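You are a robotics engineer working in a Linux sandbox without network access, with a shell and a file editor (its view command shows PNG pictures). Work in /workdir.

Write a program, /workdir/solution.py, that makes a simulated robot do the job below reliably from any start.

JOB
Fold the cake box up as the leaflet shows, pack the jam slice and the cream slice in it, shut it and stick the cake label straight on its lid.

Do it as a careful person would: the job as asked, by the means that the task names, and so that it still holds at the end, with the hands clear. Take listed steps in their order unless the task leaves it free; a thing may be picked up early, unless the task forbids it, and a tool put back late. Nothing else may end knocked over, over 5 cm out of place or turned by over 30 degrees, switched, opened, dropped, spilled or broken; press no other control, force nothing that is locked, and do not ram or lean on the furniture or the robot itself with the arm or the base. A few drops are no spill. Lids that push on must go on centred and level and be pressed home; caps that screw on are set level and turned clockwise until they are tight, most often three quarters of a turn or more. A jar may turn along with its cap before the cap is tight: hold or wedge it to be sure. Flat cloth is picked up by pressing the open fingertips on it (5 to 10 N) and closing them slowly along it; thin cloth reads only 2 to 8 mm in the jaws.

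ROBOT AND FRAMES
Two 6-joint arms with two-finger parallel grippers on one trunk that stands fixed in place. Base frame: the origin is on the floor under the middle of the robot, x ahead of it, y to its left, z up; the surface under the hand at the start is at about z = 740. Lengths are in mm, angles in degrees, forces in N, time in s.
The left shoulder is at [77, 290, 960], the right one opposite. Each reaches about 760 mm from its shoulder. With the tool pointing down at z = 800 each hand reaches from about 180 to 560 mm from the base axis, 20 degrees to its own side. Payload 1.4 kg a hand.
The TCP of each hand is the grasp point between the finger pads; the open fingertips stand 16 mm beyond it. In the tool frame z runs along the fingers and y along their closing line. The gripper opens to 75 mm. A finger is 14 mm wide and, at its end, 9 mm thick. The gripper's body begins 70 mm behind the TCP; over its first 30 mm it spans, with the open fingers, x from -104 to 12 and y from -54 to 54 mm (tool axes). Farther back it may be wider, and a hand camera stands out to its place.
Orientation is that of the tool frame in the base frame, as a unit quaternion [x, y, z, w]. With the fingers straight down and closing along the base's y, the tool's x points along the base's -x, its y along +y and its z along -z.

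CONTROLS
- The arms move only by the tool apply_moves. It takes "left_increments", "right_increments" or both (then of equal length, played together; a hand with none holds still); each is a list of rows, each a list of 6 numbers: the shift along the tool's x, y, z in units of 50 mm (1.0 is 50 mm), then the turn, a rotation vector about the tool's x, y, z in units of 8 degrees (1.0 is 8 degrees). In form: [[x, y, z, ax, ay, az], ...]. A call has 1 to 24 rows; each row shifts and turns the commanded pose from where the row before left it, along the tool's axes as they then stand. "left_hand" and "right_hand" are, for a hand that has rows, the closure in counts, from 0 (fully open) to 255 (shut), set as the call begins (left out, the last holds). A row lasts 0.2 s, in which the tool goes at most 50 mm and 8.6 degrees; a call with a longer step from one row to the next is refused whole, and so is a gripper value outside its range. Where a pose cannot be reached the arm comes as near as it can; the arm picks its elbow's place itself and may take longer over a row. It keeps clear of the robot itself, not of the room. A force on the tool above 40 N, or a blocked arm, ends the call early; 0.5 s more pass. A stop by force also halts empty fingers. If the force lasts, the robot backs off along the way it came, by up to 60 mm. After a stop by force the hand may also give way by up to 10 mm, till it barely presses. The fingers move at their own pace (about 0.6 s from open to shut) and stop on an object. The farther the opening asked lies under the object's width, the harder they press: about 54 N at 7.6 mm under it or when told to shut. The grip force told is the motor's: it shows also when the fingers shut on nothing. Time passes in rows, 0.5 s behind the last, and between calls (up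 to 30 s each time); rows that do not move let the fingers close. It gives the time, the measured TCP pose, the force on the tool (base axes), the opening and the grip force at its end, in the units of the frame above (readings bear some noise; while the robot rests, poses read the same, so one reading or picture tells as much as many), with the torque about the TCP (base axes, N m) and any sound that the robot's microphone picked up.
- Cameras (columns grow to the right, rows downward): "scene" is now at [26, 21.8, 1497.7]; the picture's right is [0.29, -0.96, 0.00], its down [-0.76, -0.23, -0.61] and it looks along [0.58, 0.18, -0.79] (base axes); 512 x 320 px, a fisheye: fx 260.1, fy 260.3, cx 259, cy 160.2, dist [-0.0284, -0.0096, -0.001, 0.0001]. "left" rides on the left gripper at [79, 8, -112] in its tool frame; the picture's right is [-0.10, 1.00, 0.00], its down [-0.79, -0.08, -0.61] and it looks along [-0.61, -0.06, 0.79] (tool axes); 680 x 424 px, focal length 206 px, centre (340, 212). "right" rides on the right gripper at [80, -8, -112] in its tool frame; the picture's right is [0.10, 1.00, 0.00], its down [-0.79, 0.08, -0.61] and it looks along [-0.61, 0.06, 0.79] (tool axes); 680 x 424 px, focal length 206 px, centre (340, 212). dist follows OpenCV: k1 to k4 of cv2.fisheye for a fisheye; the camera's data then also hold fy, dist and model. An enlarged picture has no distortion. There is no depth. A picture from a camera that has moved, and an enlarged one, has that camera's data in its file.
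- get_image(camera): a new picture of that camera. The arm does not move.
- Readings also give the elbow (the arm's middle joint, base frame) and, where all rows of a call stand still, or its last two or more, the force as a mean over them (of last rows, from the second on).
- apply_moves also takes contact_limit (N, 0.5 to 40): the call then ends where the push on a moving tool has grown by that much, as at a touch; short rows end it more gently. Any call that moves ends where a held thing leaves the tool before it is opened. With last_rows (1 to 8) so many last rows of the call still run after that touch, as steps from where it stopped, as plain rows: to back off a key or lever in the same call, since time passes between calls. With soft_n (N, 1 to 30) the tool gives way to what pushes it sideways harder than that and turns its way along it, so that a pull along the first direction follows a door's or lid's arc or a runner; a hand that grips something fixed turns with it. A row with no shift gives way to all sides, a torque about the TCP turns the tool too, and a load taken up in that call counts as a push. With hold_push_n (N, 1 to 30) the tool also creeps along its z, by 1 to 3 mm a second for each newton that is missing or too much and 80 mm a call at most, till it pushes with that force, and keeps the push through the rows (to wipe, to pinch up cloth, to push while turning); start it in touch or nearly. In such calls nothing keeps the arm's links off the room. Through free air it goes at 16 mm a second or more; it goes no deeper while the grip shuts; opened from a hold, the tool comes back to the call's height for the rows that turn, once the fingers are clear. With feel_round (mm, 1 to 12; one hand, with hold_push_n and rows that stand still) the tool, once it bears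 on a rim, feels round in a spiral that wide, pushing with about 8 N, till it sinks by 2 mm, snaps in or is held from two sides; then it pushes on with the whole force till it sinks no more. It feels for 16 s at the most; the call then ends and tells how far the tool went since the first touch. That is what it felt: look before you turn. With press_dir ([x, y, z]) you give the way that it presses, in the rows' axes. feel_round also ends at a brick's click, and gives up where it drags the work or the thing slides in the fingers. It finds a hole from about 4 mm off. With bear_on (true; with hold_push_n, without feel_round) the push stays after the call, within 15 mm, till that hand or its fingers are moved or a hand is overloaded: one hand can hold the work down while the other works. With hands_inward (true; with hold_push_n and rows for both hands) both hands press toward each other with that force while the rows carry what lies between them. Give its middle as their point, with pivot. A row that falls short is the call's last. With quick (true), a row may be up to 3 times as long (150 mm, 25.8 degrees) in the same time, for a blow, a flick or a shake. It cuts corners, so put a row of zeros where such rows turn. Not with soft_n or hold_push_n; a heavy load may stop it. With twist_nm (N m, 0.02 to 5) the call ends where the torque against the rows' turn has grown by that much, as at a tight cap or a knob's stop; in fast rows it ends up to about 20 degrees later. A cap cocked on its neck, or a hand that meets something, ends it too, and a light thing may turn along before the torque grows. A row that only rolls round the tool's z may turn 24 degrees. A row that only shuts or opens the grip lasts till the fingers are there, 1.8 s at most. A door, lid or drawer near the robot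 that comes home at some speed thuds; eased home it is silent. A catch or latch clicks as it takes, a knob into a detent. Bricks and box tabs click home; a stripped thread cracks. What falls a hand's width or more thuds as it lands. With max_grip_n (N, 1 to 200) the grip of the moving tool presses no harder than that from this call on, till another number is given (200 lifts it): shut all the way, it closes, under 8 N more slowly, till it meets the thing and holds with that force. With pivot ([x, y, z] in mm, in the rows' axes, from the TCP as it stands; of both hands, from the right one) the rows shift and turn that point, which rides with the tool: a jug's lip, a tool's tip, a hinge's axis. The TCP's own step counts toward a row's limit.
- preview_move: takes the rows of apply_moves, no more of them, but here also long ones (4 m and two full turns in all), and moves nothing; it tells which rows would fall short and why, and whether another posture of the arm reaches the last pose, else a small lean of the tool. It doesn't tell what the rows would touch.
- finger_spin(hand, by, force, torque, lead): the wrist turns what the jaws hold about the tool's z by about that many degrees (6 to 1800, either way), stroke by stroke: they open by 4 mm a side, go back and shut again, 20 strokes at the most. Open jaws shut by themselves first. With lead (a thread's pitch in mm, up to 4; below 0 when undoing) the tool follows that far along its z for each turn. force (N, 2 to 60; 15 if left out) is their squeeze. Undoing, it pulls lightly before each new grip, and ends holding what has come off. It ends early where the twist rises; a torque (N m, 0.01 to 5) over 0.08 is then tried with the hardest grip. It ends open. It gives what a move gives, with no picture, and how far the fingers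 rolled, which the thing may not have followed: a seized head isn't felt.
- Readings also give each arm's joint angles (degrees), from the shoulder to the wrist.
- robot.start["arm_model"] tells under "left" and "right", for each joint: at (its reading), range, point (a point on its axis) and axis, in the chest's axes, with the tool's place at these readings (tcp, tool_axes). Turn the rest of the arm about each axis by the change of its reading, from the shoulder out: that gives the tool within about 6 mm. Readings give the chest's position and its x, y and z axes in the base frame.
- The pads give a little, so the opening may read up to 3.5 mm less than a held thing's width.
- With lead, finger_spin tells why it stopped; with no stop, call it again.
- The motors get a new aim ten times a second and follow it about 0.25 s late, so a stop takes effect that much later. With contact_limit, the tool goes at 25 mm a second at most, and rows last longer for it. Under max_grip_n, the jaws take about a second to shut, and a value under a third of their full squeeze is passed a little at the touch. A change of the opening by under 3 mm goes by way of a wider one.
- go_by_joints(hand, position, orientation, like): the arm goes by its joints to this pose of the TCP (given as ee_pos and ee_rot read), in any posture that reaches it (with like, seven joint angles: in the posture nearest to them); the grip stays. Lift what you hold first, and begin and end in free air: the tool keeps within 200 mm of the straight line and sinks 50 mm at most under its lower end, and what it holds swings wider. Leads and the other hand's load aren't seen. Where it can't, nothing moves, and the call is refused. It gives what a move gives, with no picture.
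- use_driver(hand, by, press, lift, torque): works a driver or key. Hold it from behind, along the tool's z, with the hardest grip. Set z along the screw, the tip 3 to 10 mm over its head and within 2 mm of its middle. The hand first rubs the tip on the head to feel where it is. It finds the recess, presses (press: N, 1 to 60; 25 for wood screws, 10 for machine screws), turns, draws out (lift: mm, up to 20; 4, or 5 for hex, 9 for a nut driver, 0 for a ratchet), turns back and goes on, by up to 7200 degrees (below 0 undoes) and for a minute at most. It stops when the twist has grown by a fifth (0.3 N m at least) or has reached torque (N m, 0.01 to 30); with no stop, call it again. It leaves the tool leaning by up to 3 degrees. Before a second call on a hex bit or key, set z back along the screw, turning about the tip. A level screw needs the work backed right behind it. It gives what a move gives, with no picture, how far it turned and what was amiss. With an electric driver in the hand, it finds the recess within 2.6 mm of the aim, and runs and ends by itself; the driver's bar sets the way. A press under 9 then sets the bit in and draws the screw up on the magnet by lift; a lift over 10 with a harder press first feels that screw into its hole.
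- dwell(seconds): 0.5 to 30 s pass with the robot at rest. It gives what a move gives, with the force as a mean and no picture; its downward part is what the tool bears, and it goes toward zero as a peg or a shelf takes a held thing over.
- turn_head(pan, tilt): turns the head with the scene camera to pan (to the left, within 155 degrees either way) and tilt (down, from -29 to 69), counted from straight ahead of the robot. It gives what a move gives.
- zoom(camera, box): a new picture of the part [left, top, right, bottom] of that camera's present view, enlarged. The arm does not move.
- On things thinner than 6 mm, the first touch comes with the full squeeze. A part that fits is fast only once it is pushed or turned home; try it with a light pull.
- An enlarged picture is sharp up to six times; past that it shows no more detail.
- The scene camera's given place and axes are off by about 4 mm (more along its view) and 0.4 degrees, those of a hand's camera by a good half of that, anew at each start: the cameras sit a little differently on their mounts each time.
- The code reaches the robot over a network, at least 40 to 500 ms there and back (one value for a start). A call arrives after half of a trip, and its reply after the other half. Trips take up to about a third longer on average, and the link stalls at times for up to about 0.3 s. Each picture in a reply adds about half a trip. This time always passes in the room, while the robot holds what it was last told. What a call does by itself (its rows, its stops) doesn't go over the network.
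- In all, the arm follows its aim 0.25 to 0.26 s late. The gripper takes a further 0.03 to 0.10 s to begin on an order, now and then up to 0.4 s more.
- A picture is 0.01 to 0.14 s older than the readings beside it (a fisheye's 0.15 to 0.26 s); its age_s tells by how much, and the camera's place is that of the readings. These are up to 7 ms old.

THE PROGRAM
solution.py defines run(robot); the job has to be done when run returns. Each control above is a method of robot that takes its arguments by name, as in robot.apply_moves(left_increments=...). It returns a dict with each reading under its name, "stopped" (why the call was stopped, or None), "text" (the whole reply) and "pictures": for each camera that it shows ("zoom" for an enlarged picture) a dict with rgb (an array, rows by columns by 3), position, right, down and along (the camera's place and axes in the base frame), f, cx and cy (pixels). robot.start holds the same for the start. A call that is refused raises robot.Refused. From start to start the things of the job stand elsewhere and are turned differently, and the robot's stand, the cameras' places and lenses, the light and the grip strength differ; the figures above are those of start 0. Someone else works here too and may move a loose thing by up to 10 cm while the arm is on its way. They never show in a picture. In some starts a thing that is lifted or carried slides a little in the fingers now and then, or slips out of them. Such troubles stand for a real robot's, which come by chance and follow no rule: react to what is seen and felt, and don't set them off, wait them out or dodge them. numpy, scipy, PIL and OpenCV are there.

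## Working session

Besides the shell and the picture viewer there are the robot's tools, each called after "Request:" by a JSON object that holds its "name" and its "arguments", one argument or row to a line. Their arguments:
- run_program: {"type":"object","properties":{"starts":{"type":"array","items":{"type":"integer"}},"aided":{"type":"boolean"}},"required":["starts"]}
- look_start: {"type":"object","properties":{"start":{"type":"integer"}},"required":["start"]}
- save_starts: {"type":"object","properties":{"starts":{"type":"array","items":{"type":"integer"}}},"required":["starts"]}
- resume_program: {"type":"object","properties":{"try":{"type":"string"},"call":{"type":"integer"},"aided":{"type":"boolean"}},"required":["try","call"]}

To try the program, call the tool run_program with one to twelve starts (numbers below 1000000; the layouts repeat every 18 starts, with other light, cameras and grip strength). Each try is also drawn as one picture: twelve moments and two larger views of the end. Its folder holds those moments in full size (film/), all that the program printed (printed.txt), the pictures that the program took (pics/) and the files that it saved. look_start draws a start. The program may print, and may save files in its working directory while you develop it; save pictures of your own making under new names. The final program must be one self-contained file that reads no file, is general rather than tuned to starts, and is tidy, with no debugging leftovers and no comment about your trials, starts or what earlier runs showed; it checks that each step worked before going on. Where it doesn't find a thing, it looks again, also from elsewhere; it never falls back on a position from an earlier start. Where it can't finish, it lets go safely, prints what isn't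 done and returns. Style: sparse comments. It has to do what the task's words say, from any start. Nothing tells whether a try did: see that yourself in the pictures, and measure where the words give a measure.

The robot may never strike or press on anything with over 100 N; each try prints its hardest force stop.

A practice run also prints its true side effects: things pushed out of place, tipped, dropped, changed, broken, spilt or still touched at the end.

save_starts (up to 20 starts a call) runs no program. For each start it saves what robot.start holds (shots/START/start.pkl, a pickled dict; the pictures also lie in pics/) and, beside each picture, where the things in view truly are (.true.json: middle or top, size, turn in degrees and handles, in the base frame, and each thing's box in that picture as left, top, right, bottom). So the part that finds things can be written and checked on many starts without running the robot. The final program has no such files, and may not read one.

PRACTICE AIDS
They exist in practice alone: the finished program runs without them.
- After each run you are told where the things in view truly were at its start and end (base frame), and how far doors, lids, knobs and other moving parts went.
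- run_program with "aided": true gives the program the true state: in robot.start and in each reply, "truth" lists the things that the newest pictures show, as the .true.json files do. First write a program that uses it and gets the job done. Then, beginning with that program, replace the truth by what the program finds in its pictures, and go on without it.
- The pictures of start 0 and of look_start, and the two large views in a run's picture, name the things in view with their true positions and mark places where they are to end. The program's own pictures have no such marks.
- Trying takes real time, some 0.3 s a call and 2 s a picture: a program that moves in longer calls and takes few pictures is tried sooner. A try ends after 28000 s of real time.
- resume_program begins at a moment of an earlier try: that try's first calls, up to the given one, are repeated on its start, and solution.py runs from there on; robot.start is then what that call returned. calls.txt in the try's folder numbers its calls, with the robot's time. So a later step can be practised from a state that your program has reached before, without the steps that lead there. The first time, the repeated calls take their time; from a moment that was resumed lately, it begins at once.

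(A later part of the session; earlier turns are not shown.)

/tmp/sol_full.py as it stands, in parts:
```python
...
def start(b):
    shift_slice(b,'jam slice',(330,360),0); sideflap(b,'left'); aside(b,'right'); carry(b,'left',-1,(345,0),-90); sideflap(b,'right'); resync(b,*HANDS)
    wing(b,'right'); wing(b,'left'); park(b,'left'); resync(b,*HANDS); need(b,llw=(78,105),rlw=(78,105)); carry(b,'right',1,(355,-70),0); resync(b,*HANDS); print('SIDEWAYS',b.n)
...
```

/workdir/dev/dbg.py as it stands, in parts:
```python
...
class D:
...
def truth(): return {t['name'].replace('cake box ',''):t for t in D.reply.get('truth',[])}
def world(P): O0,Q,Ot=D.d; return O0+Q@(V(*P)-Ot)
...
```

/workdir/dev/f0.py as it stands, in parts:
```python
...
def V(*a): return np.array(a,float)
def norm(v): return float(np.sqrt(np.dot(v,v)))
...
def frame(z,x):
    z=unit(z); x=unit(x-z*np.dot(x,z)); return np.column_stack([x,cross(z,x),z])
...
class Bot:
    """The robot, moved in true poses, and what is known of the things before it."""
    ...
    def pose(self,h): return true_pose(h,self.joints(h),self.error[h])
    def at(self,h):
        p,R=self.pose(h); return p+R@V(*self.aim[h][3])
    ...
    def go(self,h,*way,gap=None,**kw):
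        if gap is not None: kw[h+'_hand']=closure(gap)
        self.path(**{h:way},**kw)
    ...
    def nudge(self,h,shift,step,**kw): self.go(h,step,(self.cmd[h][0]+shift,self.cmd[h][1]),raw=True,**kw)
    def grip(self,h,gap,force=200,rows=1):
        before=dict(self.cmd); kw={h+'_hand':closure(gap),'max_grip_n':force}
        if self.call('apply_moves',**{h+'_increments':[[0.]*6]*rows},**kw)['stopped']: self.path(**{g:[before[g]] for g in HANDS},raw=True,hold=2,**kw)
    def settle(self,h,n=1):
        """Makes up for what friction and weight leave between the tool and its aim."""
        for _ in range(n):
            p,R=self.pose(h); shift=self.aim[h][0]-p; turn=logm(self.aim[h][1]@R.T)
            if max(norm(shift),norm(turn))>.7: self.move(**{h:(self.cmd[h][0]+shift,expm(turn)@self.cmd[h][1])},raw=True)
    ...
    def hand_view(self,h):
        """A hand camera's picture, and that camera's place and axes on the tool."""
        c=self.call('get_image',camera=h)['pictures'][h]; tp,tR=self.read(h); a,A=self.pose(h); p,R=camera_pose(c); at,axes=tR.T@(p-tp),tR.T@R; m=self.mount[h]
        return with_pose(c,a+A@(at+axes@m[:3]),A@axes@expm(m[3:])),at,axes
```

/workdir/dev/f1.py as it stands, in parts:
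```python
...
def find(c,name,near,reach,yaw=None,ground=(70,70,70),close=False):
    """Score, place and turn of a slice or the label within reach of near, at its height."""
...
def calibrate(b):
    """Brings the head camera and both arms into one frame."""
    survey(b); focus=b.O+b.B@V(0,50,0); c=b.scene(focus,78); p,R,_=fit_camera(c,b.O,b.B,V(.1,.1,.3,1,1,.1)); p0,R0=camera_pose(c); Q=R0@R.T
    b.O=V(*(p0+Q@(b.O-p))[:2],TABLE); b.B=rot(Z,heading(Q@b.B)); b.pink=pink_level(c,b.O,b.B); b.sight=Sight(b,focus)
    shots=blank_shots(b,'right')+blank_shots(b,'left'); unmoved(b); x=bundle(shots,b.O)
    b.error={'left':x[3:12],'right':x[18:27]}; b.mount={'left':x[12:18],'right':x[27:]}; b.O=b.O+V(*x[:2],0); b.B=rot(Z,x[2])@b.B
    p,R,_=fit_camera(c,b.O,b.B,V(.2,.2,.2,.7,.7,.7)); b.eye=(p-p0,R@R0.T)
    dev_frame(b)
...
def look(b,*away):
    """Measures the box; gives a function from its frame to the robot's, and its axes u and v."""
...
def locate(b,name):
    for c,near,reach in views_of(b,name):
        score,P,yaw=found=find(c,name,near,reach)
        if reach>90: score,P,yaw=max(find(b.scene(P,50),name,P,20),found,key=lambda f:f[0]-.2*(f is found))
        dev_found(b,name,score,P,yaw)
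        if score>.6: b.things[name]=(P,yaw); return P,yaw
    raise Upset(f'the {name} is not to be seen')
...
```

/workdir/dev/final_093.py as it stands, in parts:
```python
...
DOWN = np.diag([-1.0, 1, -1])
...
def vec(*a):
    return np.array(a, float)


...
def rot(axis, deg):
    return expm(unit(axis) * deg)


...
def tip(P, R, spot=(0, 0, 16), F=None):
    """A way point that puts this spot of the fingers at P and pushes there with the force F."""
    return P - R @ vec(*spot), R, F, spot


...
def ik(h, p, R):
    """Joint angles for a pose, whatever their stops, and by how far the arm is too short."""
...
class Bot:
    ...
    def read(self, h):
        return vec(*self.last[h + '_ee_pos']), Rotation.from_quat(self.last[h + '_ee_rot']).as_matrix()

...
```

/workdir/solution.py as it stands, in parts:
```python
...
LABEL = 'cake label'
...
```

```bash
cd /workdir && python3 - <<'E'
exec(open('/workdir/dev/final_093.py').read())
for x,y,z in ((325,-43,794.5),(355,-43,794.5),(325,50,794.5),(380,-60,742),(330,-60,742)):
    out=[]
    for lean in (0,20,30,40,45):
        q,s=ik('right',*tip(vec(x,y,z),rot(-Y,-lean)@DOWN,(-7.5,0,16))[:2]); out.append((lean,np.round(q[[1,2,3]]).astype(int).tolist()))
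    print(x,y,z,out)
E
cat dev/e62.py | cut -c1-330
```

```text
325 -43 794.5 [(0, [36, 97, 47]), (20, [53, 73, 71]), (30, [64, 58, 84]), (40, [78, 35, 102]), (45, [91, 14, 116])]
355 -43 794.5 [(0, [41, 89, 51]), (20, [60, 60, 77]), (30, [74, 38, 95]), (40, [89, 14, 113]), (45, [91, 14, 117])]
325 50 794.5 [(0, [50, 72, 58]), (20, [72, 36, 87]), (30, [85, 14, 104]), (40, [89, 14, 110]), (45, [90, 14, 113])]
380 -60 742 [(0, [49, 88, 43]), (20, [69, 55, 74]), (30, [91, 14, 102]), (40, [94, 14, 109]), (45, [96, 14, 112])]
330 -60 742 [(0, [41, 102, 37]), (20, [58, 77, 62]), (30, [68, 61, 77]), (40, [83, 38, 95]), (45, [97, 14, 111])]
def lab(b,h='right'):
    t=truth().get(LABEL)
    if not t: return None
    p,R=b.pose(h); return np.round((world(t['centre'])-p-R[:,2]*16)@R).astype(int),t['tilt'],round(b.at(h)[2]-815,1),round(b.gap(h),1),t['centre'][2]-815,t['yaw']
def fmt(x): return '?' if x is None else f'{x[0][0]},{x[0][1]},{x[0][2]} t{x[1]:.0f} z{x[2]} g{x[3]}'
def shot(b,h,tag):
    c=b.hand_view(h)[0]; x=lab(b); mark(b,'lab '+tag); return f'| {tag}@{D.n} '+fmt(x)
def run(robot):
    b=Bot(robot); calibrate(b); locate(b,LABEL); h='right'; rng=np.random.default_rng(int(abs(robot.start['left_ee_pos'][0])*10))
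    variants=[('old',21),('slow',21),('slow',23.5),('deep',21)]; order=list(rng.permutation(len(variants)))
    for k in order*3:
        kind,off=variants[k]; P,yaw=b.things[LABEL]; along=rot(Z,yaw)[:,1]; R=frame(-Z,-along); P=P-along*off
        b.go(h,tip(P+Z*35,R),tip(P+Z*25,R),gap=62,max_grip_n=200); b.settle(h,2); s,Q,turn=find(b.hand_view(h)[0],LABEL,b.things[LABEL][0],25,yaw)
        if not hasattr(b,'home'): b.home=Q; b.yaw=turn
        at=(Q-b.home)@rot(Z,b.yaw); out=[f'{kind}{off} at {at[0]:.0f},{at[1]:.0f},{turn-b.yaw:.0f}']
        if s<.5 or abs(at[1])>7: print('T',*out,'LOST'); break
        b.things[LABEL]=(Q,turn); along=rot(Z,turn)[:,1]; R=frame(-Z,-along); P=Q-along*(off+max(at[1],0))
        b.go(h,tip(P+Z*12,R),8,tip(P+Z*5,R)); b.settle(h,2)
        def depth(): return P[2]-b.at(h)[2]
        def log(): out.append(f'{depth():.1f}/{b.gap(h):.0f}')
        for _ in range(5):
            if depth()<3.2: b.nudge(h,-Z*min(4-depth(),6),4)
        log()
        if kind=='old':
            b.grip(h,50)
            for n in range(4):
                b.nudge(h,-Z*3-along*(n>0),1.2,gap=44,hold=1); log()
                if b.gap(h)<45.5 and depth()>6.5: break
            b.grip(h,38.5,rows=2)
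        elif kind=='deep':
            b.grip(h,50)
            for n in range(5):
                b.nudge(h,-Z*3,1.2,gap=44,hold=1); log()
                if b.gap(h)<45.5 and depth()>9: break
            b.grip(h,38.5,rows=2)
        else:
            b.grip(h,52); b.nudge(h,-Z*7,1,gap=38.5,max_grip_n=6,hold=1); log()
            for n in range(3):
                if depth()<8.5: b.nudge(h,-Z*2,1.2,hold=1); log()
            b.grip(h,38.5,rows=2)
        out+=[shot(b,h,'grip')]
        b.go(h,8,tip(P+Z*8,R),hold=1); out+=[shot(b,h,'8')]
        b.go(h,20,tip(P+Z*40,R),hold=1); out+=[shot(b,h,'40')]
        b.go(h,35,tip(P+Z*40+along*40,R),tip(P+Z*40,R)); out+=['| up',fmt(lab(b))]
        Rh=frame(-Z,-rot(Z,b.yaw)[:,1]); P=b.home+Rh@R.T@(P-Q); R=Rh; b.go(h,15,tip(P+Z*15,R),tip(P-Z*3,R)); b.settle(h,2); b.grip(h,48,rows=2); b.grip(h,58,rows=2); b.go(h,10,tip(P+Z*30,R)); b.call('get_image',camera=h); x=lab(b); out+=['| off',fmt(x)]
        print('T',*out)
        if x and x[4]>15: print('STUCK'); break
```

```bash
cd /workdir && cat > dev/e64.py <<'E'
def lab(b,h='right'):
    t=truth().get(LABEL)
    if not t: return None
    p,R=b.pose(h); return np.round((world(t['centre'])-p-R[:,2]*16)@R).astype(int),t['tilt'],t['centre'][2],t['yaw']
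def shot(b,tag):
    b.hand_view('right'); x=lab(b); print('  S',tag,D.n,x); return x
def pick(b,h,off,sink,gap,first):
    P,yaw=b.things[LABEL]; along=rot(Z,yaw)[:,1]; R=frame(-Z,-along); P=P-along*off
    b.go(h,tip(P+Z*35,R),tip(P+Z*25,R),gap=62,max_grip_n=200); b.settle(h,2); s,Q,turn=find(b.hand_view(h)[0],LABEL,b.things[LABEL][0],25,yaw)
    if s<.5: return None
    if not hasattr(b,'home'): b.home=Q; b.yaw=turn
    b.things[LABEL]=(Q,turn); along=rot(Z,turn)[:,1]; R=frame(-Z,-along); P=Q-along*(off+max(((Q-b.home)@rot(Z,b.yaw))[1],0))
    b.go(h,tip(P+Z*12,R),8,tip(P+Z*5,R)); b.settle(h,2)
    def depth(): return P[2]-b.at(h)[2]
    for k in range(5):
        if depth()<first-.8: b.nudge(h,-Z*min(first-depth(),6)-along*2*(k>2),4)
    b.grip(h,52); b.nudge(h,-Z*sink,1,gap=gap,max_grip_n=6,hold=1); d=depth(); b.grip(h,gap,rows=2); b.go(h,8,tip(P+Z*15,R),hold=1); x=shot(b,'held')
    Rh=frame(-Z,-rot(Z,b.yaw)[:,1]); P=b.home+Rh@R.T@(P-Q); R=Rh; b.go(h,8,tip(P+Z*1,R),hold=1)
    for g in(43,46.5,50,58): b.grip(h,g,rows=2)
    b.go(h,10,tip(P+Z*30,R),hold=1); y=shot(b,'off'); print('T',off,sink,gap,first,'depth',round(d,1),x,'->',y); return y
def run(robot):
    b=Bot(robot); calibrate(b); locate(b,LABEL); h='right'; k0=int(abs(robot.start['left_ee_pos'][0])*10)
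    variants=[(24.5,10,38.5,4),(23,8,35,4),(24.5,7,32,8),(24.5,1,36,13)]
    for n in range(16):
        y=pick(b,h,*variants[(n+k0)%(3 if n<6 else 4)])
        if y is None: print('LOST'); return
        if y[2]>830: break
    else: return
    print('CLING',y); side=np.sign(y[0][1]); R=DOWN; U=-Y; b.go(h,(b.aim[h][0]+Z*40,b.aim[h][1]))
    W=look(b,'left')[0]; spots=[W(u,v,4) for u in(-50,0,50) for v in(-30,0,40,80,120)]; Q=min(spots,key=lambda P:norm(P-V(335,-60,744))); Q=Q-X*15
    b.go(h,tip(Q+Z*140,R),tip(Q+Z*30,R)); b.settle(h,2); L=rot(U,-27)@R; spot=(-7.5,0,16); Q=Q+X*7.5
    for stage in('plain','open','side','back','forward'):
        b.go(h,10,tip(Q+Z*2,R,spot),tip(Q,L,spot),hold=2,gap=56); b.settle(h); shot(b,stage+' down'); S=Q
        if stage!='plain': b.grip(h,75,rows=4); shot(b,stage+' open')
        if stage in('side','back','forward'): S=Q+{'side':Y*side*14,'back':-X*18,'forward':X*12}[stage]; b.go(h,4,tip(S,L,spot),hold=1); shot(b,stage+' moved')
        b.go(h,10,tip(S+Z*30,R,spot),hold=1); y=shot(b,stage+' up')
        if y and y[2]<750: print('FREE',stage,y); return
    print('STILL')
E
cat dev/f0.py dev/f1.py dev/f2.py dev/f3.py dev/e64.py > solution.py; echo "PEEK=False" >> solution.py; cat dev/dbg.py >> solution.py; python3 -m py_compile solution.py
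```

```text
(no output)
```

Request:
{"name": "run_program", "arguments": {
  "starts": [206,200,201,203,207,210,103,117],
  "aided": true
}}

```text
start 206: the program ran to its end; ended at 472 s after 380 calls; force stops 0; side effects: none; picture: runs/094_start206/film.png
truly, at the start (base frame, mm): cake box middle [346.0, -60.0, 741.0], turned -92.0 degrees; jam slice middle [418.0, 227.0, 753.0], turned 145.0 degrees; cake box inside top [350.0, -60.0, 742.0], turned -92.0 degrees; cream slice middle [318.0, 160.0, 755.0], turned 158.0 degrees; cake label middle [471.0, -385.0, 815.0], turned -67.0 degrees; cake box right front ear middle [272.0, -160.0, 741.0], turned to -0.0 degrees (shut 90.0, open 0.0); cake box right outer wall middle [341.0, -172.0, 741.0], turned to -0.0 degrees (shut 90.0, open 0.0); cake box right wall top middle [340.0, -200.0, 741.0], turned to -0.0 degrees (shut 90.0, open 0.0); cake box right inner wall middle [339.0, -227.0, 741.0], turned to -0.0 degrees (shut 90.0, open 0.0); cake box left front ear middle [279.0, 46.0, 741.0], turned to -0.0 degrees (shut 90.0, open 0.0); cake box front wall middle [274.0, -57.0, 741.0], turned to -0.0 degrees (shut 90.0, open 0.0); cake box left outer wall middle [350.0, 52.0, 741.0], turned to -0.0 degrees (shut 90.0, open 0.0); cake box right back ear middle [412.0, -165.0, 741.0], turned to 0.0 degrees (shut 90.0, open 0.0); cake box left wall top middle [351.0, 81.0, 741.0], turned to -0.0 degrees (shut 90.0, open 0.0); cake box left inner wall middle [352.0, 108.0, 741.0], turned to -0.0 degrees (shut 90.0, open 0.0); cake box back wall middle [418.0, -62.0, 741.0], turned to -0.0 degrees (shut 90.0, open 0.0)
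truly, at the end (base frame, mm): cake box middle [346.0, -60.0, 741.0], turned -92.0 degrees; jam slice middle [418.0, 227.0, 753.0], turned 145.0 degrees; cake box inside top [350.0, -60.0, 742.0], turned -92.0 degrees; cream slice middle [318.0, 160.0, 755.0], turned 158.0 degrees; cake label middle [473.0, -382.0, 815.0], turned -67.0 degrees; label feeder middle [516.0, -366.0, 777.0], turned -67.0 degrees; cake box right inner wall middle [339.0, -227.0, 741.0], turned to -0.0 degrees (shut 90.0, open 0.0); cake box right wall top middle [340.0, -200.0, 741.0], turned to -0.0 degrees (shut 90.0, open 0.0); cake box right back ear middle [412.0, -165.0, 741.0], turned to 0.0 degrees (shut 90.0, open 0.0); cake box right lid wing middle [486.0, -161.0, 741.0], turned to 0.0 degrees (shut 90.0, open 0.0); cake box right outer wall middle [341.0, -172.0, 741.0], turned to -0.0 degrees (shut 90.0, open 0.0); cake box right front ear middle [272.0, -160.0, 741.0], turned to -0.0 degrees (shut 90.0, open 0.0); cake box lid middle [488.0, -65.0, 741.0], turned to -0.0 degrees (shut 90.0, open 0.0); cake box back wall middle [418.0, -62.0, 741.0], turned to -0.0 degrees (shut 90.0, open 0.0); cake box tuck flap middle [556.0, -68.0, 741.0], turned to -0.0 degrees (shut 90.0, open 0.0); cake box left inner wall middle [352.0, 108.0, 741.0], turned to -0.0 degrees (shut 90.0, open 0.0)
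truly, parts that move: cake box right front ear turns from 90 (shut) to 0 (open) degrees: -0 at the start, -0 to -0 on the way, -0 at the end; cake box right outer wall turns from 90 (shut) to 0 (open) degrees: -0 at the start, -0 to -0 on the way, -0 at the end; cake box right wall top turns from 90 (shut) to 0 (open) degrees: -0 at the start, -0 to -0 on the way, -0 at the end; cake box right inner wall turns from 90 (shut) to 0 (open) degrees: -0 at the start, -0 to -0 on the way, -0 at the end; cake box left front ear turns from 90 (shut) to 0 (open) degrees: -0 at the start, -0 to -0 on the way, -0 at the end; cake box front wall turns from 90 (shut) to 0 (open) degrees: -0 at the start, -0 to -0 on the way, -0 at the end; cake box left outer wall turns from 90 (shut) to 0 (open) degrees: -0 at the start, -0 to -0 on the way, -0 at the end; cake box right back ear turns from 90 (shut) to 0 (open) degrees: 0 at the start, 0 to 0 on the way, 0 at the end
380; 472;

start 200: the program ran to its end; ended at 444 s after 380 calls; force stops 0; side effects: none; picture: runs/094_start200/film.png
truly, at the start (base frame, mm): cake box middle [313.0, -47.0, 741.0], turned -83.0 degrees; jam slice middle [420.0, 278.0, 753.0], turned -59.0 degrees; cake box inside top [317.0, -47.0, 742.0], turned -83.0 degrees; cream slice middle [436.0, 150.0, 753.0], turned 60.0 degrees; cake label middle [436.0, -386.0, 815.0], turned -119.0 degrees; cake box right inner wall middle [333.0, -214.0, 741.0], turned to -0.0 degrees (shut 90.0, open 0.0); cake box right wall top middle [330.0, -186.0, 741.0], turned to -0.0 degrees (shut 90.0, open 0.0); cake box right outer wall middle [327.0, -158.0, 741.0], turned to -0.0 degrees (shut 90.0, open 0.0); cake box left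 front ear middle [231.0, 47.0, 741.0], turned to -0.0 degrees (shut 90.0, open 0.0); cake box left outer wall middle [300.0, 64.0, 741.0], turned to -0.0 degrees (shut 90.0, open 0.0); cake box left wall top middle [297.0, 92.0, 741.0], turned to -0.0 degrees (shut 90.0, open 0.0); cake box right back ear middle [395.0, -141.0, 741.0], turned to 0.0 degrees (shut 90.0, open 0.0); cake box right front ear middle [256.0, -158.0, 741.0], turned to -0.0 degrees (shut 90.0, open 0.0); cake box left inner wall middle [293.0, 120.0, 741.0], turned to -0.0 degrees (shut 90.0, open 0.0); cake box left back ear middle [371.0, 64.0, 741.0], turned to 0.0 degrees (shut 90.0, open 0.0); cake box front wall middle [242.0, -56.0, 741.0], turned to 0.0 degrees (shut 90.0, open 0.0)
truly, at the end (base frame, mm): cake box middle [313.0, -47.0, 741.0], turned -83.0 degrees; jam slice middle [420.0, 278.0, 753.0], turned -59.0 degrees; cake box inside top [317.0, -47.0, 742.0], turned -83.0 degrees; cream slice middle [436.0, 150.0, 753.0], turned 60.0 degrees; cake label middle [437.0, -388.0, 815.0], turned -119.0 degrees; label feeder middle [478.0, -409.0, 777.0], turned -119.0 degrees; cake box right inner wall middle [333.0, -214.0, 741.0], turned to -0.0 degrees (shut 90.0, open 0.0); cake box right wall top middle [330.0, -186.0, 741.0], turned to -0.0 degrees (shut 90.0, open 0.0); cake box right outer wall middle [327.0, -158.0, 741.0], turned to -0.0 degrees (shut 90.0, open 0.0); cake box right back ear middle [395.0, -141.0, 741.0], turned to 0.0 degrees (shut 90.0, open 0.0); cake box right lid wing middle [468.0, -126.0, 741.0], turned to 0.0 degrees (shut 90.0, open 0.0); cake box right front ear middle [256.0, -158.0, 741.0], turned to -0.0 degrees (shut 90.0, open 0.0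); cake box left inner wall middle [293.0, 120.0, 741.0], turned to -0.0 degrees (shut 90.0, open 0.0); cake box back wall middle [385.0, -39.0, 741.0], turned to -0.0 degrees (shut 90.0, open 0.0); cake box left wall top middle [297.0, 92.0, 741.0], turned to -0.0 degrees (shut 90.0, open 0.0); cake box lid middle [455.0, -30.0, 741.0], turned to -0.0 degrees (shut 90.0, open 0.0)
truly, parts that move: cake box right inner wall turns from 90 (shut) to 0 (open) degrees: -0 at the start, -0 to -0 on the way, -0 at the end; cake box right wall top turns from 90 (shut) to 0 (open) degrees: -0 at the start, -0 to -0 on the way, -0 at the end; cake box right outer wall turns from 90 (shut) to 0 (open) degrees: -0 at the start, -0 to -0 on the way, -0 at the end; cake box left front ear turns from 90 (shut) to 0 (open) degrees: -0 at the start, -0 to -0 on the way, -0 at the end; cake box left outer wall turns from 90 (shut) to 0 (open) degrees: -0 at the start, -0 to -0 on the way, -0 at the end; cake box left wall top turns from 90 (shut) to 0 (open) degrees: -0 at the start, -0 to -0 on the way, -0 at the end; cake box right back ear turns from 90 (shut) to 0 (open) degrees: 0 at the start, 0 to 0 on the way, 0 at the end; cake box right front ear turns from 90 (shut) to 0 (open) degrees: -0 at the start, -0 to -0 on the way, -0 at the end
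380; 443;

start 201: the program ran to its end; ended at 453 s after 412 calls; force stops 0; side effects: none; picture: runs/094_start201/film.png
truly, at the start (base frame, mm): cake box middle [407.0, -41.0, 741.0], turned -89.0 degrees; jam slice middle [354.0, 199.0, 753.0], turned -63.0 degrees; cake box inside top [411.0, -41.0, 742.0], turned -89.0 degrees; cream slice middle [621.0, 228.0, 753.0], turned -139.0 degrees; cake label middle [468.0, -371.0, 815.0], turned -108.0 degrees; cake box front wall middle [335.0, -42.0, 741.0], turned to 0.0 degrees (shut 90.0, open 0.0); cake box right front ear middle [339.0, -145.0, 741.0], turned to -0.0 degrees (shut 90.0, open 0.0); cake box left front ear middle [335.0, 61.0, 741.0], turned to -0.0 degrees (shut 90.0, open 0.0); cake box left inner wall middle [404.0, 127.0, 741.0], turned to -0.0 degrees (shut 90.0, open 0.0); cake box left wall top middle [405.0, 99.0, 741.0], turned to -0.0 degrees (shut 90.0, open 0.0); cake box left outer wall middle [405.0, 71.0, 741.0], turned to -0.0 degrees (shut 90.0, open 0.0); cake box right outer wall middle [409.0, -153.0, 741.0], turned to -0.0 degrees (shut 90.0, open 0.0); cake box right wall top middle [409.0, -181.0, 741.0], turned to -0.0 degrees (shut 90.0, open 0.0); cake box right inner wall middle [410.0, -209.0, 741.0], turned to -0.0 degrees (shut 90.0, open 0.0); cake box left back ear middle [475.0, 63.0, 741.0], turned to 0.0 degrees (shut 90.0, open 0.0); cake box right back ear middle [479.0, -143.0, 741.0], turned to 0.0 degrees (shut 90.0, open 0.0)
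truly, at the end (base frame, mm): cake box middle [401.0, -55.0, 741.0], turned -88.0 degrees; jam slice middle [354.0, 199.0, 753.0], turned -63.0 degrees; cake box inside top [405.0, -55.0, 742.0], turned -88.0 degrees; cream slice middle [621.0, 228.0, 753.0], turned -139.0 degrees; cake box front wall middle [329.0, -57.0, 741.0], turned to 0.1 degrees (shut 90.0, open 0.0); cake box back wall middle [473.0, -52.0, 741.0], turned to -0.0 degrees (shut 90.0, open 0.0); cake box left front ear middle [327.0, 46.0, 741.0], turned to 0.0 degrees (shut 90.0, open 0.0); cake box left outer wall middle [397.0, 57.0, 741.0], turned to 0.0 degrees (shut 90.0, open 0.0); cake box right front ear middle [334.0, -160.0, 741.0], turned to 0.0 degrees (shut 90.0, open 0.0); cake box right outer wall middle [405.0, -167.0, 741.0], turned to 0.0 degrees (shut 90.0, open 0.0); cake box left wall top middle [396.0, 85.0, 741.0], turned to -0.0 degrees (shut 90.0, open 0.0); cake box left back ear middle [467.0, 51.0, 741.0], turned to 0.0 degrees (shut 90.0, open 0.0); cake box right back ear middle [475.0, -155.0, 741.0], turned to 0.0 degrees (shut 90.0, open 0.0); cake box right wall top middle [406.0, -195.0, 741.0], turned to 0.0 degrees (shut 90.0, open 0.0); cake box left inner wall middle [395.0, 113.0, 741.0], turned to -0.0 degrees (shut 90.0, open 0.0); cake box lid middle [544.0, -49.0, 741.0], turned to 0.0 degrees (shut 90.0, open 0.0)
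truly, parts that move: cake box front wall turns from 90 (shut) to 0 (open) degrees: 0 at the start, 0 to 0.2 on the way, 0.1 at the end; cake box right front ear turns from 90 (shut) to 0 (open) degrees: -0 at the start, -0 to -0 on the way, 0 at the end; cake box left front ear turns from 90 (shut) to 0 (open) degrees: -0 at the start, -0 to -0 on the way, 0 at the end; cake box left inner wall turns from 90 (shut) to 0 (open) degrees: -0 at the start, -0 to -0 on the way, -0 at the end; cake box left wall top turns from 90 (shut) to 0 (open) degrees: -0 at the start, -0 to -0 on the way, -0 at the end; cake box left outer wall turns from 90 (shut) to 0 (open) degrees: -0 at the start, -0 to -0 on the way, 0 at the end; cake box right outer wall turns from 90 (shut) to 0 (open) degrees: -0 at the start, -0 to -0 on the way, 0 at the end; cake box right wall top turns from 90 (shut) to 0 (open) degrees: -0 at the start, -0 to -0 on the way, 0 at the end
412; 452;

start 203: the program ran to its end; ended at 408 s after 372 calls; force stops 0; side effects: none; picture: runs/094_start203/film.png
truly, at the start (base frame, mm): cake box middle [320.0, -40.0, 741.0], turned -117.0 degrees; jam slice middle [238.0, 159.0, 753.0], turned -88.0 degrees; cake box inside top [323.0, -42.0, 742.0], turned -117.0 degrees; cream slice middle [375.0, 386.0, 753.0], turned 69.0 degrees; cake label middle [353.0, -340.0, 815.0], turned -98.0 degrees; cake box right back ear middle [335.0, -164.0, 741.0], turned to 0.0 degrees (shut 90.0, open 0.0); cake box right outer wall middle [269.0, -139.0, 741.0], turned to -0.0 degrees (shut 90.0, open 0.0); cake box left front ear middle [305.0, 84.0, 741.0], turned to -0.0 degrees (shut 90.0, open 0.0); cake box right wall top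 middle [256.0, -165.0, 741.0], turned to -0.0 degrees (shut 90.0, open 0.0); cake box right inner wall middle [243.0, -189.0, 741.0], turned to -0.0 degrees (shut 90.0, open 0.0); cake box back wall middle [384.0, -73.0, 741.0], turned to -0.0 degrees (shut 90.0, open 0.0); cake box left wall top middle [384.0, 85.0, 741.0], turned to -0.0 degrees (shut 90.0, open 0.0); cake box right lid wing middle [403.0, -192.0, 741.0], turned to 0.0 degrees (shut 90.0, open 0.0); cake box left outer wall middle [371.0, 60.0, 741.0], turned to -0.0 degrees (shut 90.0, open 0.0); cake box left inner wall middle [397.0, 109.0, 741.0], turned to -0.0 degrees (shut 90.0, open 0.0); cake box right front ear middle [210.0, -99.0, 741.0], turned to -0.0 degrees (shut 90.0, open 0.0)
truly, at the end (base frame, mm): cake box middle [320.0, -40.0, 741.0], turned -117.0 degrees; jam slice middle [238.0, 159.0, 753.0], turned -88.0 degrees; cake box inside top [323.0, -42.0, 742.0], turned -117.0 degrees; cream slice middle [375.0, 386.0, 753.0], turned 69.0 degrees; cake label middle [352.0, -339.0, 815.0], turned -98.0 degrees; label feeder middle [401.0, -346.0, 777.0], turned -98.0 degrees; cake box right lid wing middle [403.0, -192.0, 741.0], turned to 0.0 degrees (shut 90.0, open 0.0); cake box right inner wall middle [243.0, -189.0, 741.0], turned to -0.0 degrees (shut 90.0, open 0.0); cake box right back ear middle [335.0, -164.0, 741.0], turned to 0.0 degrees (shut 90.0, open 0.0); cake box right wall top middle [256.0, -165.0, 741.0], turned to -0.0 degrees (shut 90.0, open 0.0); cake box right outer wall middle [269.0, -139.0, 741.0], turned to -0.0 degrees (shut 90.0, open 0.0); cake box lid middle [447.0, -105.0, 741.0], turned to -0.0 degrees (shut 90.0, open 0.0); cake box right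 front ear middle [210.0, -99.0, 741.0], turned to -0.0 degrees (shut 90.0, open 0.0); cake box back wall middle [384.0, -73.0, 741.0], turned to -0.0 degrees (shut 90.0, open 0.0); cake box tuck flap middle [507.0, -136.0, 741.0], turned to -0.0 degrees (shut 90.0, open 0.0); cake box front wall middle [256.0, -7.0, 741.0], turned to 0.0 degrees (shut 90.0, open 0.0)
truly, parts that move: cake box right back ear turns from 90 (shut) to 0 (open) degrees: 0 at the start, 0 to 0 on the way, 0 at the end; cake box right outer wall turns from 90 (shut) to 0 (open) degrees: -0 at the start, -0 to -0 on the way, -0 at the end; cake box left front ear turns from 90 (shut) to 0 (open) degrees: -0 at the start, -0 to -0 on the way, -0 at the end; cake box right wall top turns from 90 (shut) to 0 (open) degrees: -0 at the start, -0 to -0 on the way, -0 at the end; cake box right inner wall turns from 90 (shut) to 0 (open) degrees: -0 at the start, -0 to -0 on the way, -0 at the end; cake box back wall turns from 90 (shut) to 0 (open) degrees: -0 at the start, -0 to -0 on the way, -0 at the end; cake box left wall top turns from 90 (shut) to 0 (open) degrees: -0 at the start, -0 to -0 on the way, -0 at the end; cake box right lid wing turns from 90 (shut) to 0 (open) degrees: 0 at the start, 0 to 0 on the way, 0 at the end
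372; 408;

start 207: the program ran to its end; ended at 332 s after 202 calls; force stops 0; side effects: none; picture: runs/094_start207/film.png
truly, at the start (base frame, mm): cake box middle [426.0, -101.0, 741.0], turned -87.0 degrees; jam slice middle [325.0, 173.0, 753.0], turned 31.0 degrees; cake box inside top [430.0, -101.0, 742.0], turned -87.0 degrees; cream slice middle [491.0, 178.0, 753.0], turned 36.0 degrees; cake label middle [411.0, -347.0, 815.0], turned -123.0 degrees; cake box left front ear middle [350.0, -2.0, 741.0], turned to -0.0 degrees (shut 90.0, open 0.0); cake box right front ear middle [361.0, -208.0, 741.0], turned to -0.0 degrees (shut 90.0, open 0.0); cake box front wall middle [354.0, -105.0, 741.0], turned to 0.0 degrees (shut 90.0, open 0.0); cake box left inner wall middle [417.0, 67.0, 741.0], turned to -0.0 degrees (shut 90.0, open 0.0); cake box left wall top middle [419.0, 39.0, 741.0], turned to -0.0 degrees (shut 90.0, open 0.0); cake box left outer wall middle [420.0, 11.0, 741.0], turned to 0.0 degrees (shut 90.0, open 0.0); cake box right outer wall middle [432.0, -213.0, 741.0], turned to 0.0 degrees (shut 90.0, open 0.0); cake box right wall top middle [433.0, -241.0, 741.0], turned to -0.0 degrees (shut 90.0, open 0.0); cake box right inner wall middle [435.0, -269.0, 741.0], turned to -0.0 degrees (shut 90.0, open 0.0); cake box right back ear middle [502.0, -200.0, 741.0], turned to 0.0 degrees (shut 90.0, open 0.0); cake box back wall middle [498.0, -97.0, 741.0], turned to -0.0 degrees (shut 90.0, open 0.0)
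truly, at the end (base frame, mm): cake box middle [422.0, -101.0, 741.0], turned -87.0 degrees; jam slice middle [325.0, 173.0, 753.0], turned 31.0 degrees; cake box inside top [426.0, -101.0, 742.0], turned -87.0 degrees; cream slice middle [491.0, 178.0, 753.0], turned 36.0 degrees; cake label middle [418.0, -47.0, 742.0], turned 97.0 degrees; cake box front wall middle [351.0, -106.0, 741.0], turned to 0.3 degrees (shut 90.0, open 0.0); cake box left front ear middle [346.0, -3.0, 741.0], turned to 0.1 degrees (shut 90.0, open 0.0); cake box left outer wall middle [415.0, 10.0, 741.0], turned to 0.0 degrees (shut 90.0, open 0.0); cake box left wall top middle [414.0, 39.0, 741.0], turned to 0.0 degrees (shut 90.0, open 0.0); cake box back wall middle [494.0, -97.0, 741.0], turned to -0.0 degrees (shut 90.0, open 0.0); cake box left back ear middle [486.0, 6.0, 741.0], turned to 0.0 degrees (shut 90.0, open 0.0); cake box left inner wall middle [412.0, 66.0, 741.0], turned to -0.0 degrees (shut 90.0, open 0.0); cake box right front ear middle [358.0, -208.0, 741.0], turned to 0.0 degrees (shut 90.0, open 0.0); cake box right outer wall middle [429.0, -213.0, 741.0], turned to 0.0 degrees (shut 90.0, open 0.0); cake box right back ear middle [498.0, -200.0, 741.0], turned to 0.0 degrees (shut 90.0, open 0.0); cake box lid middle [565.0, -93.0, 741.0], turned to 0.0 degrees (shut 90.0, open 0.0)
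truly, parts that move: cake box left front ear turns from 90 (shut) to 0 (open) degrees: -0 at the start, -0 to 0.1 on the way, 0.1 at the end; cake box right front ear turns from 90 (shut) to 0 (open) degrees: -0 at the start, -0 to -0 on the way, 0 at the end; cake box front wall turns from 90 (shut) to 0 (open) degrees: 0 at the start, 0 to 0.3 on the way, 0.3 at the end; cake box left inner wall turns from 90 (shut) to 0 (open) degrees: -0 at the start, -0 to -0 on the way, -0 at the end; cake box left wall top turns from 90 (shut) to 0 (open) degrees: -0 at the start, -0 to -0 on the way, 0 at the end; cake box left outer wall turns from 90 (shut) to 0 (open) degrees: 0 at the start, 0 to 0 on the way, 0 at the end; cake box right outer wall turns from 90 (shut) to 0 (open) degrees: 0 at the start, 0 to 0 on the way, 0 at the end; cake box right wall top turns from 90 (shut) to 0 (open) degrees: -0 at the start, -0 to -0 on the way, -0 at the end
202; 331;

start 210: the program ran to its end; ended at 510 s after 381 calls; force stops 0; side effects: none; picture: runs/094_start210/film.png
truly, at the start (base frame, mm): cake box middle [348.0, -58.0, 741.0], turned -117.0 degrees; jam slice middle [409.0, 214.0, 753.0], turned -17.0 degrees; cake box inside top [352.0, -59.0, 742.0], turned -117.0 degrees; cream slice middle [520.0, 174.0, 753.0], turned 35.0 degrees; cake label middle [346.0, -393.0, 815.0], turned -117.0 degrees; cake box right back ear middle [364.0, -181.0, 741.0], turned to 0.0 degrees (shut 90.0, open 0.0); cake box right outer wall middle [297.0, -157.0, 741.0], turned to -0.0 degrees (shut 90.0, open 0.0); cake box right wall top middle [284.0, -182.0, 741.0], turned to -0.0 degrees (shut 90.0, open 0.0); cake box right lid wing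 middle [432.0, -209.0, 741.0], turned to 0.0 degrees (shut 90.0, open 0.0); cake box right inner wall middle [272.0, -207.0, 741.0], turned to -0.0 degrees (shut 90.0, open 0.0); cake box back wall middle [413.0, -90.0, 741.0], turned to -0.0 degrees (shut 90.0, open 0.0); cake box lid middle [476.0, -123.0, 741.0], turned to -0.0 degrees (shut 90.0, open 0.0); cake box right front ear middle [239.0, -117.0, 741.0], turned to -0.0 degrees (shut 90.0, open 0.0); cake box left front ear middle [333.0, 66.0, 741.0], turned to -0.0 degrees (shut 90.0, open 0.0); cake box front wall middle [285.0, -25.0, 741.0], turned to 0.0 degrees (shut 90.0, open 0.0); cake box left wall top middle [412.0, 67.0, 741.0], turned to -0.0 degrees (shut 90.0, open 0.0)
truly, at the end (base frame, mm): cake box middle [348.0, -58.0, 741.0], turned -117.0 degrees; jam slice middle [409.0, 214.0, 753.0], turned -17.0 degrees; cake box inside top [352.0, -59.0, 742.0], turned -117.0 degrees; cream slice middle [520.0, 174.0, 753.0], turned 35.0 degrees; cake label middle [346.0, -389.0, 815.0], turned -116.0 degrees; label feeder middle [388.0, -415.0, 777.0], turned -117.0 degrees; cake box right inner wall middle [272.0, -207.0, 741.0], turned to -0.0 degrees (shut 90.0, open 0.0); cake box right lid wing middle [432.0, -209.0, 741.0], turned to 0.0 degrees (shut 90.0, open 0.0); cake box right wall top middle [284.0, -182.0, 741.0], turned to -0.0 degrees (shut 90.0, open 0.0); cake box right back ear middle [364.0, -181.0, 741.0], turned to 0.0 degrees (shut 90.0, open 0.0); cake box right outer wall middle [297.0, -157.0, 741.0], turned to -0.0 degrees (shut 90.0, open 0.0); cake box right front ear middle [239.0, -117.0, 741.0], turned to -0.0 degrees (shut 90.0, open 0.0); cake box lid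 middle [476.0, -123.0, 741.0], turned to -0.0 degrees (shut 90.0, open 0.0); cake box back wall middle [413.0, -90.0, 741.0], turned to -0.0 degrees (shut 90.0, open 0.0); cake box tuck flap middle [536.0, -154.0, 741.0], turned to -0.0 degrees (shut 90.0, open 0.0); cake box front wall middle [285.0, -25.0, 741.0], turned to 0.0 degrees (shut 90.0, open 0.0)
truly, parts that move: cake box right back ear turns from 90 (shut) to 0 (open) degrees: 0 at the start, 0 to 0 on the way, 0 at the end; cake box right outer wall turns from 90 (shut) to 0 (open) degrees: -0 at the start, -0 to -0 on the way, -0 at the end; cake box right wall top turns from 90 (shut) to 0 (open) degrees: -0 at the start, -0 to -0 on the way, -0 at the end; cake box right lid wing turns from 90 (shut) to 0 (open) degrees: 0 at the start, 0 to 0 on the way, 0 at the end; cake box right inner wall turns from 90 (shut) to 0 (open) degrees: -0 at the start, -0 to -0 on the way, -0 at the end; cake box back wall turns from 90 (shut) to 0 (open) degrees: -0 at the start, -0 to -0 on the way, -0 at the end; cake box lid turns from 90 (shut) to 0 (open) degrees: -0 at the start, -0 to -0 on the way, -0 at the end; cake box right front ear turns from 90 (shut) to 0 (open) degrees: -0 at the start, -0 to -0 on the way, -0 at the end
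381; 509;

start 103: the program ran to its end; ended at 464 s after 385 calls; force stops 0; side effects: none; picture: runs/094_start103/film.png
truly, at the start (base frame, mm): cake box middle [466.0, -9.0, 741.0], turned -108.0 degrees; jam slice middle [516.0, 182.0, 755.0], turned 4.0 degrees; cake box inside top [470.0, -10.0, 742.0], turned -108.0 degrees; cream slice middle [400.0, 182.0, 753.0], turned 41.0 degrees; cake label middle [414.0, -450.0, 815.0], turned -68.0 degrees; cake box left front ear middle [432.0, 111.0, 741.0], turned to -0.0 degrees (shut 90.0, open 0.0); cake box front wall middle [398.0, 13.0, 741.0], turned to 0.0 degrees (shut 90.0, open 0.0); cake box left outer wall middle [501.0, 97.0, 741.0], turned to 0.0 degrees (shut 90.0, open 0.0); cake box left wall top middle [510.0, 124.0, 741.0], turned to -0.0 degrees (shut 90.0, open 0.0); cake box right front ear middle [368.0, -85.0, 741.0], turned to -0.0 degrees (shut 90.0, open 0.0); cake box left inner wall middle [518.0, 151.0, 741.0], turned to -0.0 degrees (shut 90.0, open 0.0); cake box right inner wall middle [414.0, -169.0, 741.0], turned to -0.0 degrees (shut 90.0, open 0.0); cake box right wall top middle [423.0, -142.0, 741.0], turned to -0.0 degrees (shut 90.0, open 0.0); cake box right outer wall middle [432.0, -116.0, 741.0], turned to -0.0 degrees (shut 90.0, open 0.0); cake box left back ear middle [565.0, 67.0, 741.0], turned to 0.0 degrees (shut 90.0, open 0.0); cake box back wall middle [535.0, -31.0, 741.0], turned to -0.0 degrees (shut 90.0, open 0.0)
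truly, at the end (base frame, mm): cake box middle [466.0, -9.0, 741.0], turned -108.0 degrees; jam slice middle [516.0, 182.0, 755.0], turned 4.0 degrees; cake box inside top [470.0, -10.0, 742.0], turned -108.0 degrees; cream slice middle [400.0, 182.0, 753.0], turned 41.0 degrees; cake label middle [415.0, -449.0, 816.0], turned -69.0 degrees; label feeder middle [459.0, -433.0, 777.0], turned -68.0 degrees; cake box right inner wall middle [414.0, -169.0, 741.0], turned to -0.0 degrees (shut 90.0, open 0.0); cake box right wall top middle [423.0, -142.0, 741.0], turned to -0.0 degrees (shut 90.0, open 0.0); cake box right outer wall middle [432.0, -116.0, 741.0], turned to -0.0 degrees (shut 90.0, open 0.0); cake box right back ear middle [501.0, -129.0, 741.0], turned to 0.0 degrees (shut 90.0, open 0.0); cake box right lid wing middle [573.0, -145.0, 741.0], turned to 0.0 degrees (shut 90.0, open 0.0); cake box left front ear middle [432.0, 111.0, 741.0], turned to -0.0 degrees (shut 90.0, open 0.0); cake box right front ear middle [368.0, -85.0, 741.0], turned to -0.0 degrees (shut 90.0, open 0.0); cake box left inner wall middle [518.0, 151.0, 741.0], turned to -0.0 degrees (shut 90.0, open 0.0); cake box left wall top middle [510.0, 124.0, 741.0], turned to -0.0 degrees (shut 90.0, open 0.0); cake box left outer wall middle [501.0, 97.0, 741.0], turned to 0.0 degrees (shut 90.0, open 0.0)
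truly, parts that move: cake box left front ear turns from 90 (shut) to 0 (open) degrees: -0 at the start, -0 to -0 on the way, -0 at the end; cake box front wall turns from 90 (shut) to 0 (open) degrees: 0 at the start, 0 to 0 on the way, 0 at the end; cake box left outer wall turns from 90 (shut) to 0 (open) degrees: 0 at the start, 0 to 0 on the way, 0 at the end; cake box left wall top turns from 90 (shut) to 0 (open) degrees: -0 at the start, -0 to -0 on the way, -0 at the end; cake box right front ear turns from 90 (shut) to 0 (open) degrees: -0 at the start, -0 to -0 on the way, -0 at the end; cake box left inner wall turns from 90 (shut) to 0 (open) degrees: -0 at the start, -0 to -0 on the way, -0 at the end; cake box right inner wall turns from 90 (shut) to 0 (open) degrees: -0 at the start, -0 to -0 on the way, -0 at the end; cake box right wall top turns from 90 (shut) to 0 (open) degrees: -0 at the start, -0 to -0 on the way, -0 at the end
385; 463;

start 117: the program ran to its end; ended at 448 s after 376 calls; force stops 0; side effects: none; picture: runs/094_start117/film.png
truly, at the start (base frame, mm): cake box middle [426.0, -101.0, 741.0], turned -87.0 degrees; jam slice middle [325.0, 173.0, 753.0], turned 31.0 degrees; cake box inside top [430.0, -101.0, 742.0], turned -87.0 degrees; cream slice middle [491.0, 178.0, 753.0], turned 36.0 degrees; cake label middle [411.0, -347.0, 815.0], turned -123.0 degrees; cake box left inner wall middle [417.0, 67.0, 741.0], turned to -0.0 degrees (shut 90.0, open 0.0); cake box left front ear middle [350.0, -2.0, 741.0], turned to -0.0 degrees (shut 90.0, open 0.0); cake box left wall top middle [419.0, 39.0, 741.0], turned to -0.0 degrees (shut 90.0, open 0.0); cake box left outer wall middle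 [420.0, 11.0, 741.0], turned to 0.0 degrees (shut 90.0, open 0.0); cake box front wall middle [354.0, -105.0, 741.0], turned to 0.0 degrees (shut 90.0, open 0.0); cake box right front ear middle [361.0, -208.0, 741.0], turned to -0.0 degrees (shut 90.0, open 0.0); cake box left back ear middle [491.0, 6.0, 741.0], turned to 0.0 degrees (shut 90.0, open 0.0); cake box right outer wall middle [432.0, -213.0, 741.0], turned to 0.0 degrees (shut 90.0, open 0.0); cake box right wall top middle [433.0, -241.0, 741.0], turned to -0.0 degrees (shut 90.0, open 0.0); cake box right inner wall middle [435.0, -269.0, 741.0], turned to -0.0 degrees (shut 90.0, open 0.0); cake box left lid wing middle [565.0, 3.0, 741.0], turned to 0.0 degrees (shut 90.0, open 0.0)
truly, at the end (base frame, mm): cake box middle [426.0, -101.0, 741.0], turned -87.0 degrees; jam slice middle [325.0, 173.0, 753.0], turned 31.0 degrees; cake box inside top [430.0, -101.0, 742.0], turned -87.0 degrees; cream slice middle [491.0, 178.0, 753.0], turned 36.0 degrees; cake label middle [410.0, -348.0, 816.0], turned -124.0 degrees; label feeder middle [451.0, -374.0, 777.0], turned -123.0 degrees; cake box right inner wall middle [435.0, -269.0, 741.0], turned to -0.0 degrees (shut 90.0, open 0.0); cake box right wall top middle [433.0, -241.0, 741.0], turned to -0.0 degrees (shut 90.0, open 0.0); cake box right outer wall middle [432.0, -213.0, 741.0], turned to 0.0 degrees (shut 90.0, open 0.0); cake box right front ear middle [361.0, -208.0, 741.0], turned to -0.0 degrees (shut 90.0, open 0.0); cake box right back ear middle [502.0, -200.0, 741.0], turned to 0.0 degrees (shut 90.0, open 0.0); cake box front wall middle [354.0, -105.0, 741.0], turned to 0.0 degrees (shut 90.0, open 0.0); cake box right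 lid wing middle [575.0, -190.0, 741.0], turned to 0.0 degrees (shut 90.0, open 0.0); cake box back wall middle [498.0, -97.0, 741.0], turned to -0.0 degrees (shut 90.0, open 0.0); cake box lid middle [569.0, -93.0, 741.0], turned to -0.0 degrees (shut 90.0, open 0.0); cake box left front ear middle [350.0, -2.0, 741.0], turned to -0.0 degrees (shut 90.0, open 0.0)
truly, parts that move: cake box left inner wall turns from 90 (shut) to 0 (open) degrees: -0 at the start, -0 to -0 on the way, -0 at the end; cake box left front ear turns from 90 (shut) to 0 (open) degrees: -0 at the start, -0 to -0 on the way, -0 at the end; cake box left wall top turns from 90 (shut) to 0 (open) degrees: -0 at the start, -0 to -0 on the way, -0 at the end; cake box left outer wall turns from 90 (shut) to 0 (open) degrees: 0 at the start, 0 to 0 on the way, 0 at the end; cake box front wall turns from 90 (shut) to 0 (open) degrees: 0 at the start, 0 to 0 on the way, 0 at the end; cake box right front ear turns from 90 (shut) to 0 (open) degrees: -0 at the start, -0 to -0 on the way, -0 at the end; cake box left back ear turns from 90 (shut) to 0 (open) degrees: 0 at the start, 0 to 0 on the way, 0 at the end; cake box right outer wall turns from 90 (shut) to 0 (open) degrees: 0 at the start, 0 to 0 on the way, 0 at the end
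376; 447;
```

```bash
cd /workdir && python3 dev/mk.py final >/dev/null; cmp solution.py dev/final_093.py && echo restored; for s in 201 207; do echo == $s; grep -B1 -A40 CLING runs/094_start$s/log.txt | sed 's/array//g' | cut -c1-140; done; python3 - <<'E'
import re,glob,collections,numpy as np
S=collections.defaultdict(list)
for f in glob.glob('/workdir/runs/094*/log.txt'):
    for l in open(f):
        if l.startswith('T '):
            k=tuple(l.split()[1:5]); n=[float(x) for x in re.findall(r'-?\d+\.?\d*',l.split('depth')[1])]
            if len(n)==13: S[k].append(n)
for k,v in S.items():
    v=np.array(v); print(k,len(v),'depth',v[:,0].mean().round(1),'z',np.sort(v[:,3]).astype(int).tolist(),'tilt',np.sort(v[:,4]).astype(int).tolist())
E
```

```text
restored
== 201
T 24.5 1 36 13 depth 10.9 (([-25,   8, -15]), 97, 839.0, 56.0) -> (([-22,  14,   7]), 130, 833.0, 76.0)
CLING (([-22,  14,   7]), 130, 833.0, 76.0)
370 LOOK q0.90 [-0.1 -0.1] 0.0 
  S plain down 376 (([ -64, -306, -117]), 180, 815.0, 79.0)
  S plain up 378 (([-103, -309,  -45]), 180, 815.0, 79.0)
  S open down 381 (([ -65, -306, -117]), 180, 815.0, 79.0)
  S open open 383 (([ -66, -306, -117]), 180, 815.0, 79.0)
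  S open up 385 (([-105, -309,  -45]), 180, 815.0, 79.0)
  S side down 388 (([ -64, -307, -117]), 180, 815.0, 79.0)
  S side open 390 (([ -63, -307, -119]), 180, 815.0, 79.0)
  S side moved 392 (([ -64, -320, -117]), 180, 815.0, 79.0)
  S side up 394 (([-107, -324,  -46]), 180, 815.0, 79.0)
  S back down 397 (([ -64, -306, -118]), 180, 815.0, 79.0)
  S back open 399 (([ -65, -306, -118]), 180, 815.0, 79.0)
  S back moved 401 (([ -81, -308, -117]), 180, 815.0, 79.0)
  S back up 403 (([-125, -309,  -44]), 180, 815.0, 79.0)
  S forward down 406 (([ -65, -307, -118]), 180, 815.0, 79.0)
  S forward open 408 (([ -66, -307, -119]), 180, 815.0, 79.0)
  S forward moved 410 (([ -58, -306, -117]), 180, 815.0, 79.0)
  S forward up 412 (([ -97, -306,  -44]), 180, 815.0, 79.0)
STILL
== 207
T 23 8 35 4 depth 11.6 (([-29,  -1, -26]), 132, 849.0, 30.0) -> (([-33,   8, -20]), 147, 859.0, 49.0)
CLING (([-33,   8, -20]), 147, 859.0, 49.0)
187 LOOK q0.93 [-0.1 -0.7] 0.0 
  S plain down 193 (([-31,  11, -25]), 155, 756.0, 96.0)
  S plain up 195 (([-32,   9, -22]), 149, 784.0, 86.0)
  S open down 198 (([-39,   5, -13]), 180, 742.0, 97.0)
  S open open 200 (([-38,   4, -12]), 180, 742.0, 97.0)
  S open up 202 (([-40,  11,  21]), 180, 742.0, 97.0)
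FREE open (([-40,  11,  21]), 180, 742.0, 97.0)
('24.5', '10', '38.5', '4') 34 depth 10.0 z [-36, -28, -26, -25, -24, -24, -23, -23, -22, -22, -22, -22, -22, -22, -21, -21, -21, -21, -21, -21, -21, -21, -20, -19, -19, -18, -18, -18, -18, -17, -12, -5, -5, 12] tilt [0, 1, 2, 2, 4, 4, 5, 5, 6, 6, 6, 6, 7, 7, 7, 7, 7, 8, 8, 8, 9, 10, 11, 11, 11, 12, 12, 12, 12, 13, 17, 26, 27, 33]
('23', '8', '35', '4') 33 depth 10.1 z [-26, -25, -24, -23, -23, -23, -23, -23, -23, -22, -22, -22, -22, -22, -21, -21, -21, -21, -20, -20, -20, -20, -20, -20, -20, -20, -20, -20, -19, -17, -5, -4, 4] tilt [0, 0, 0, 1, 1, 1, 2, 2, 2, 3, 3, 3, 4, 4, 7, 7, 7, 8, 8, 8, 9, 10, 10, 10, 10, 11, 11, 15, 15, 18, 22, 28, 132]
('24.5', '7', '32', '8') 32 depth 10.5 z [-26, -26, -26, -25, -25, -25, -25, -24, -24, -24, -24, -24, -24, -24, -23, -23, -23, -23, -23, -23, -22, -22, -22, -22, -22, -21, -20, -20, -11, -7, -6, 12] tilt [0, 0, 1, 3, 3, 4, 4, 4, 5, 6, 7, 7, 7, 8, 8, 8, 8, 9, 9, 10, 10, 10, 10, 11, 12, 12, 12, 14, 15, 47, 48, 121]
('24.5', '1', '36', '13') 19 depth 10.9 z [-30, -29, -27, -27, -27, -26, -26, -26, -25, -24, -23, -22, -22, -19, -18, -15, -4, -3, 0] tilt [1, 3, 3, 4, 4, 4, 5, 6, 6, 7, 8, 8, 10, 12, 12, 12, 38, 38, 97]
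```

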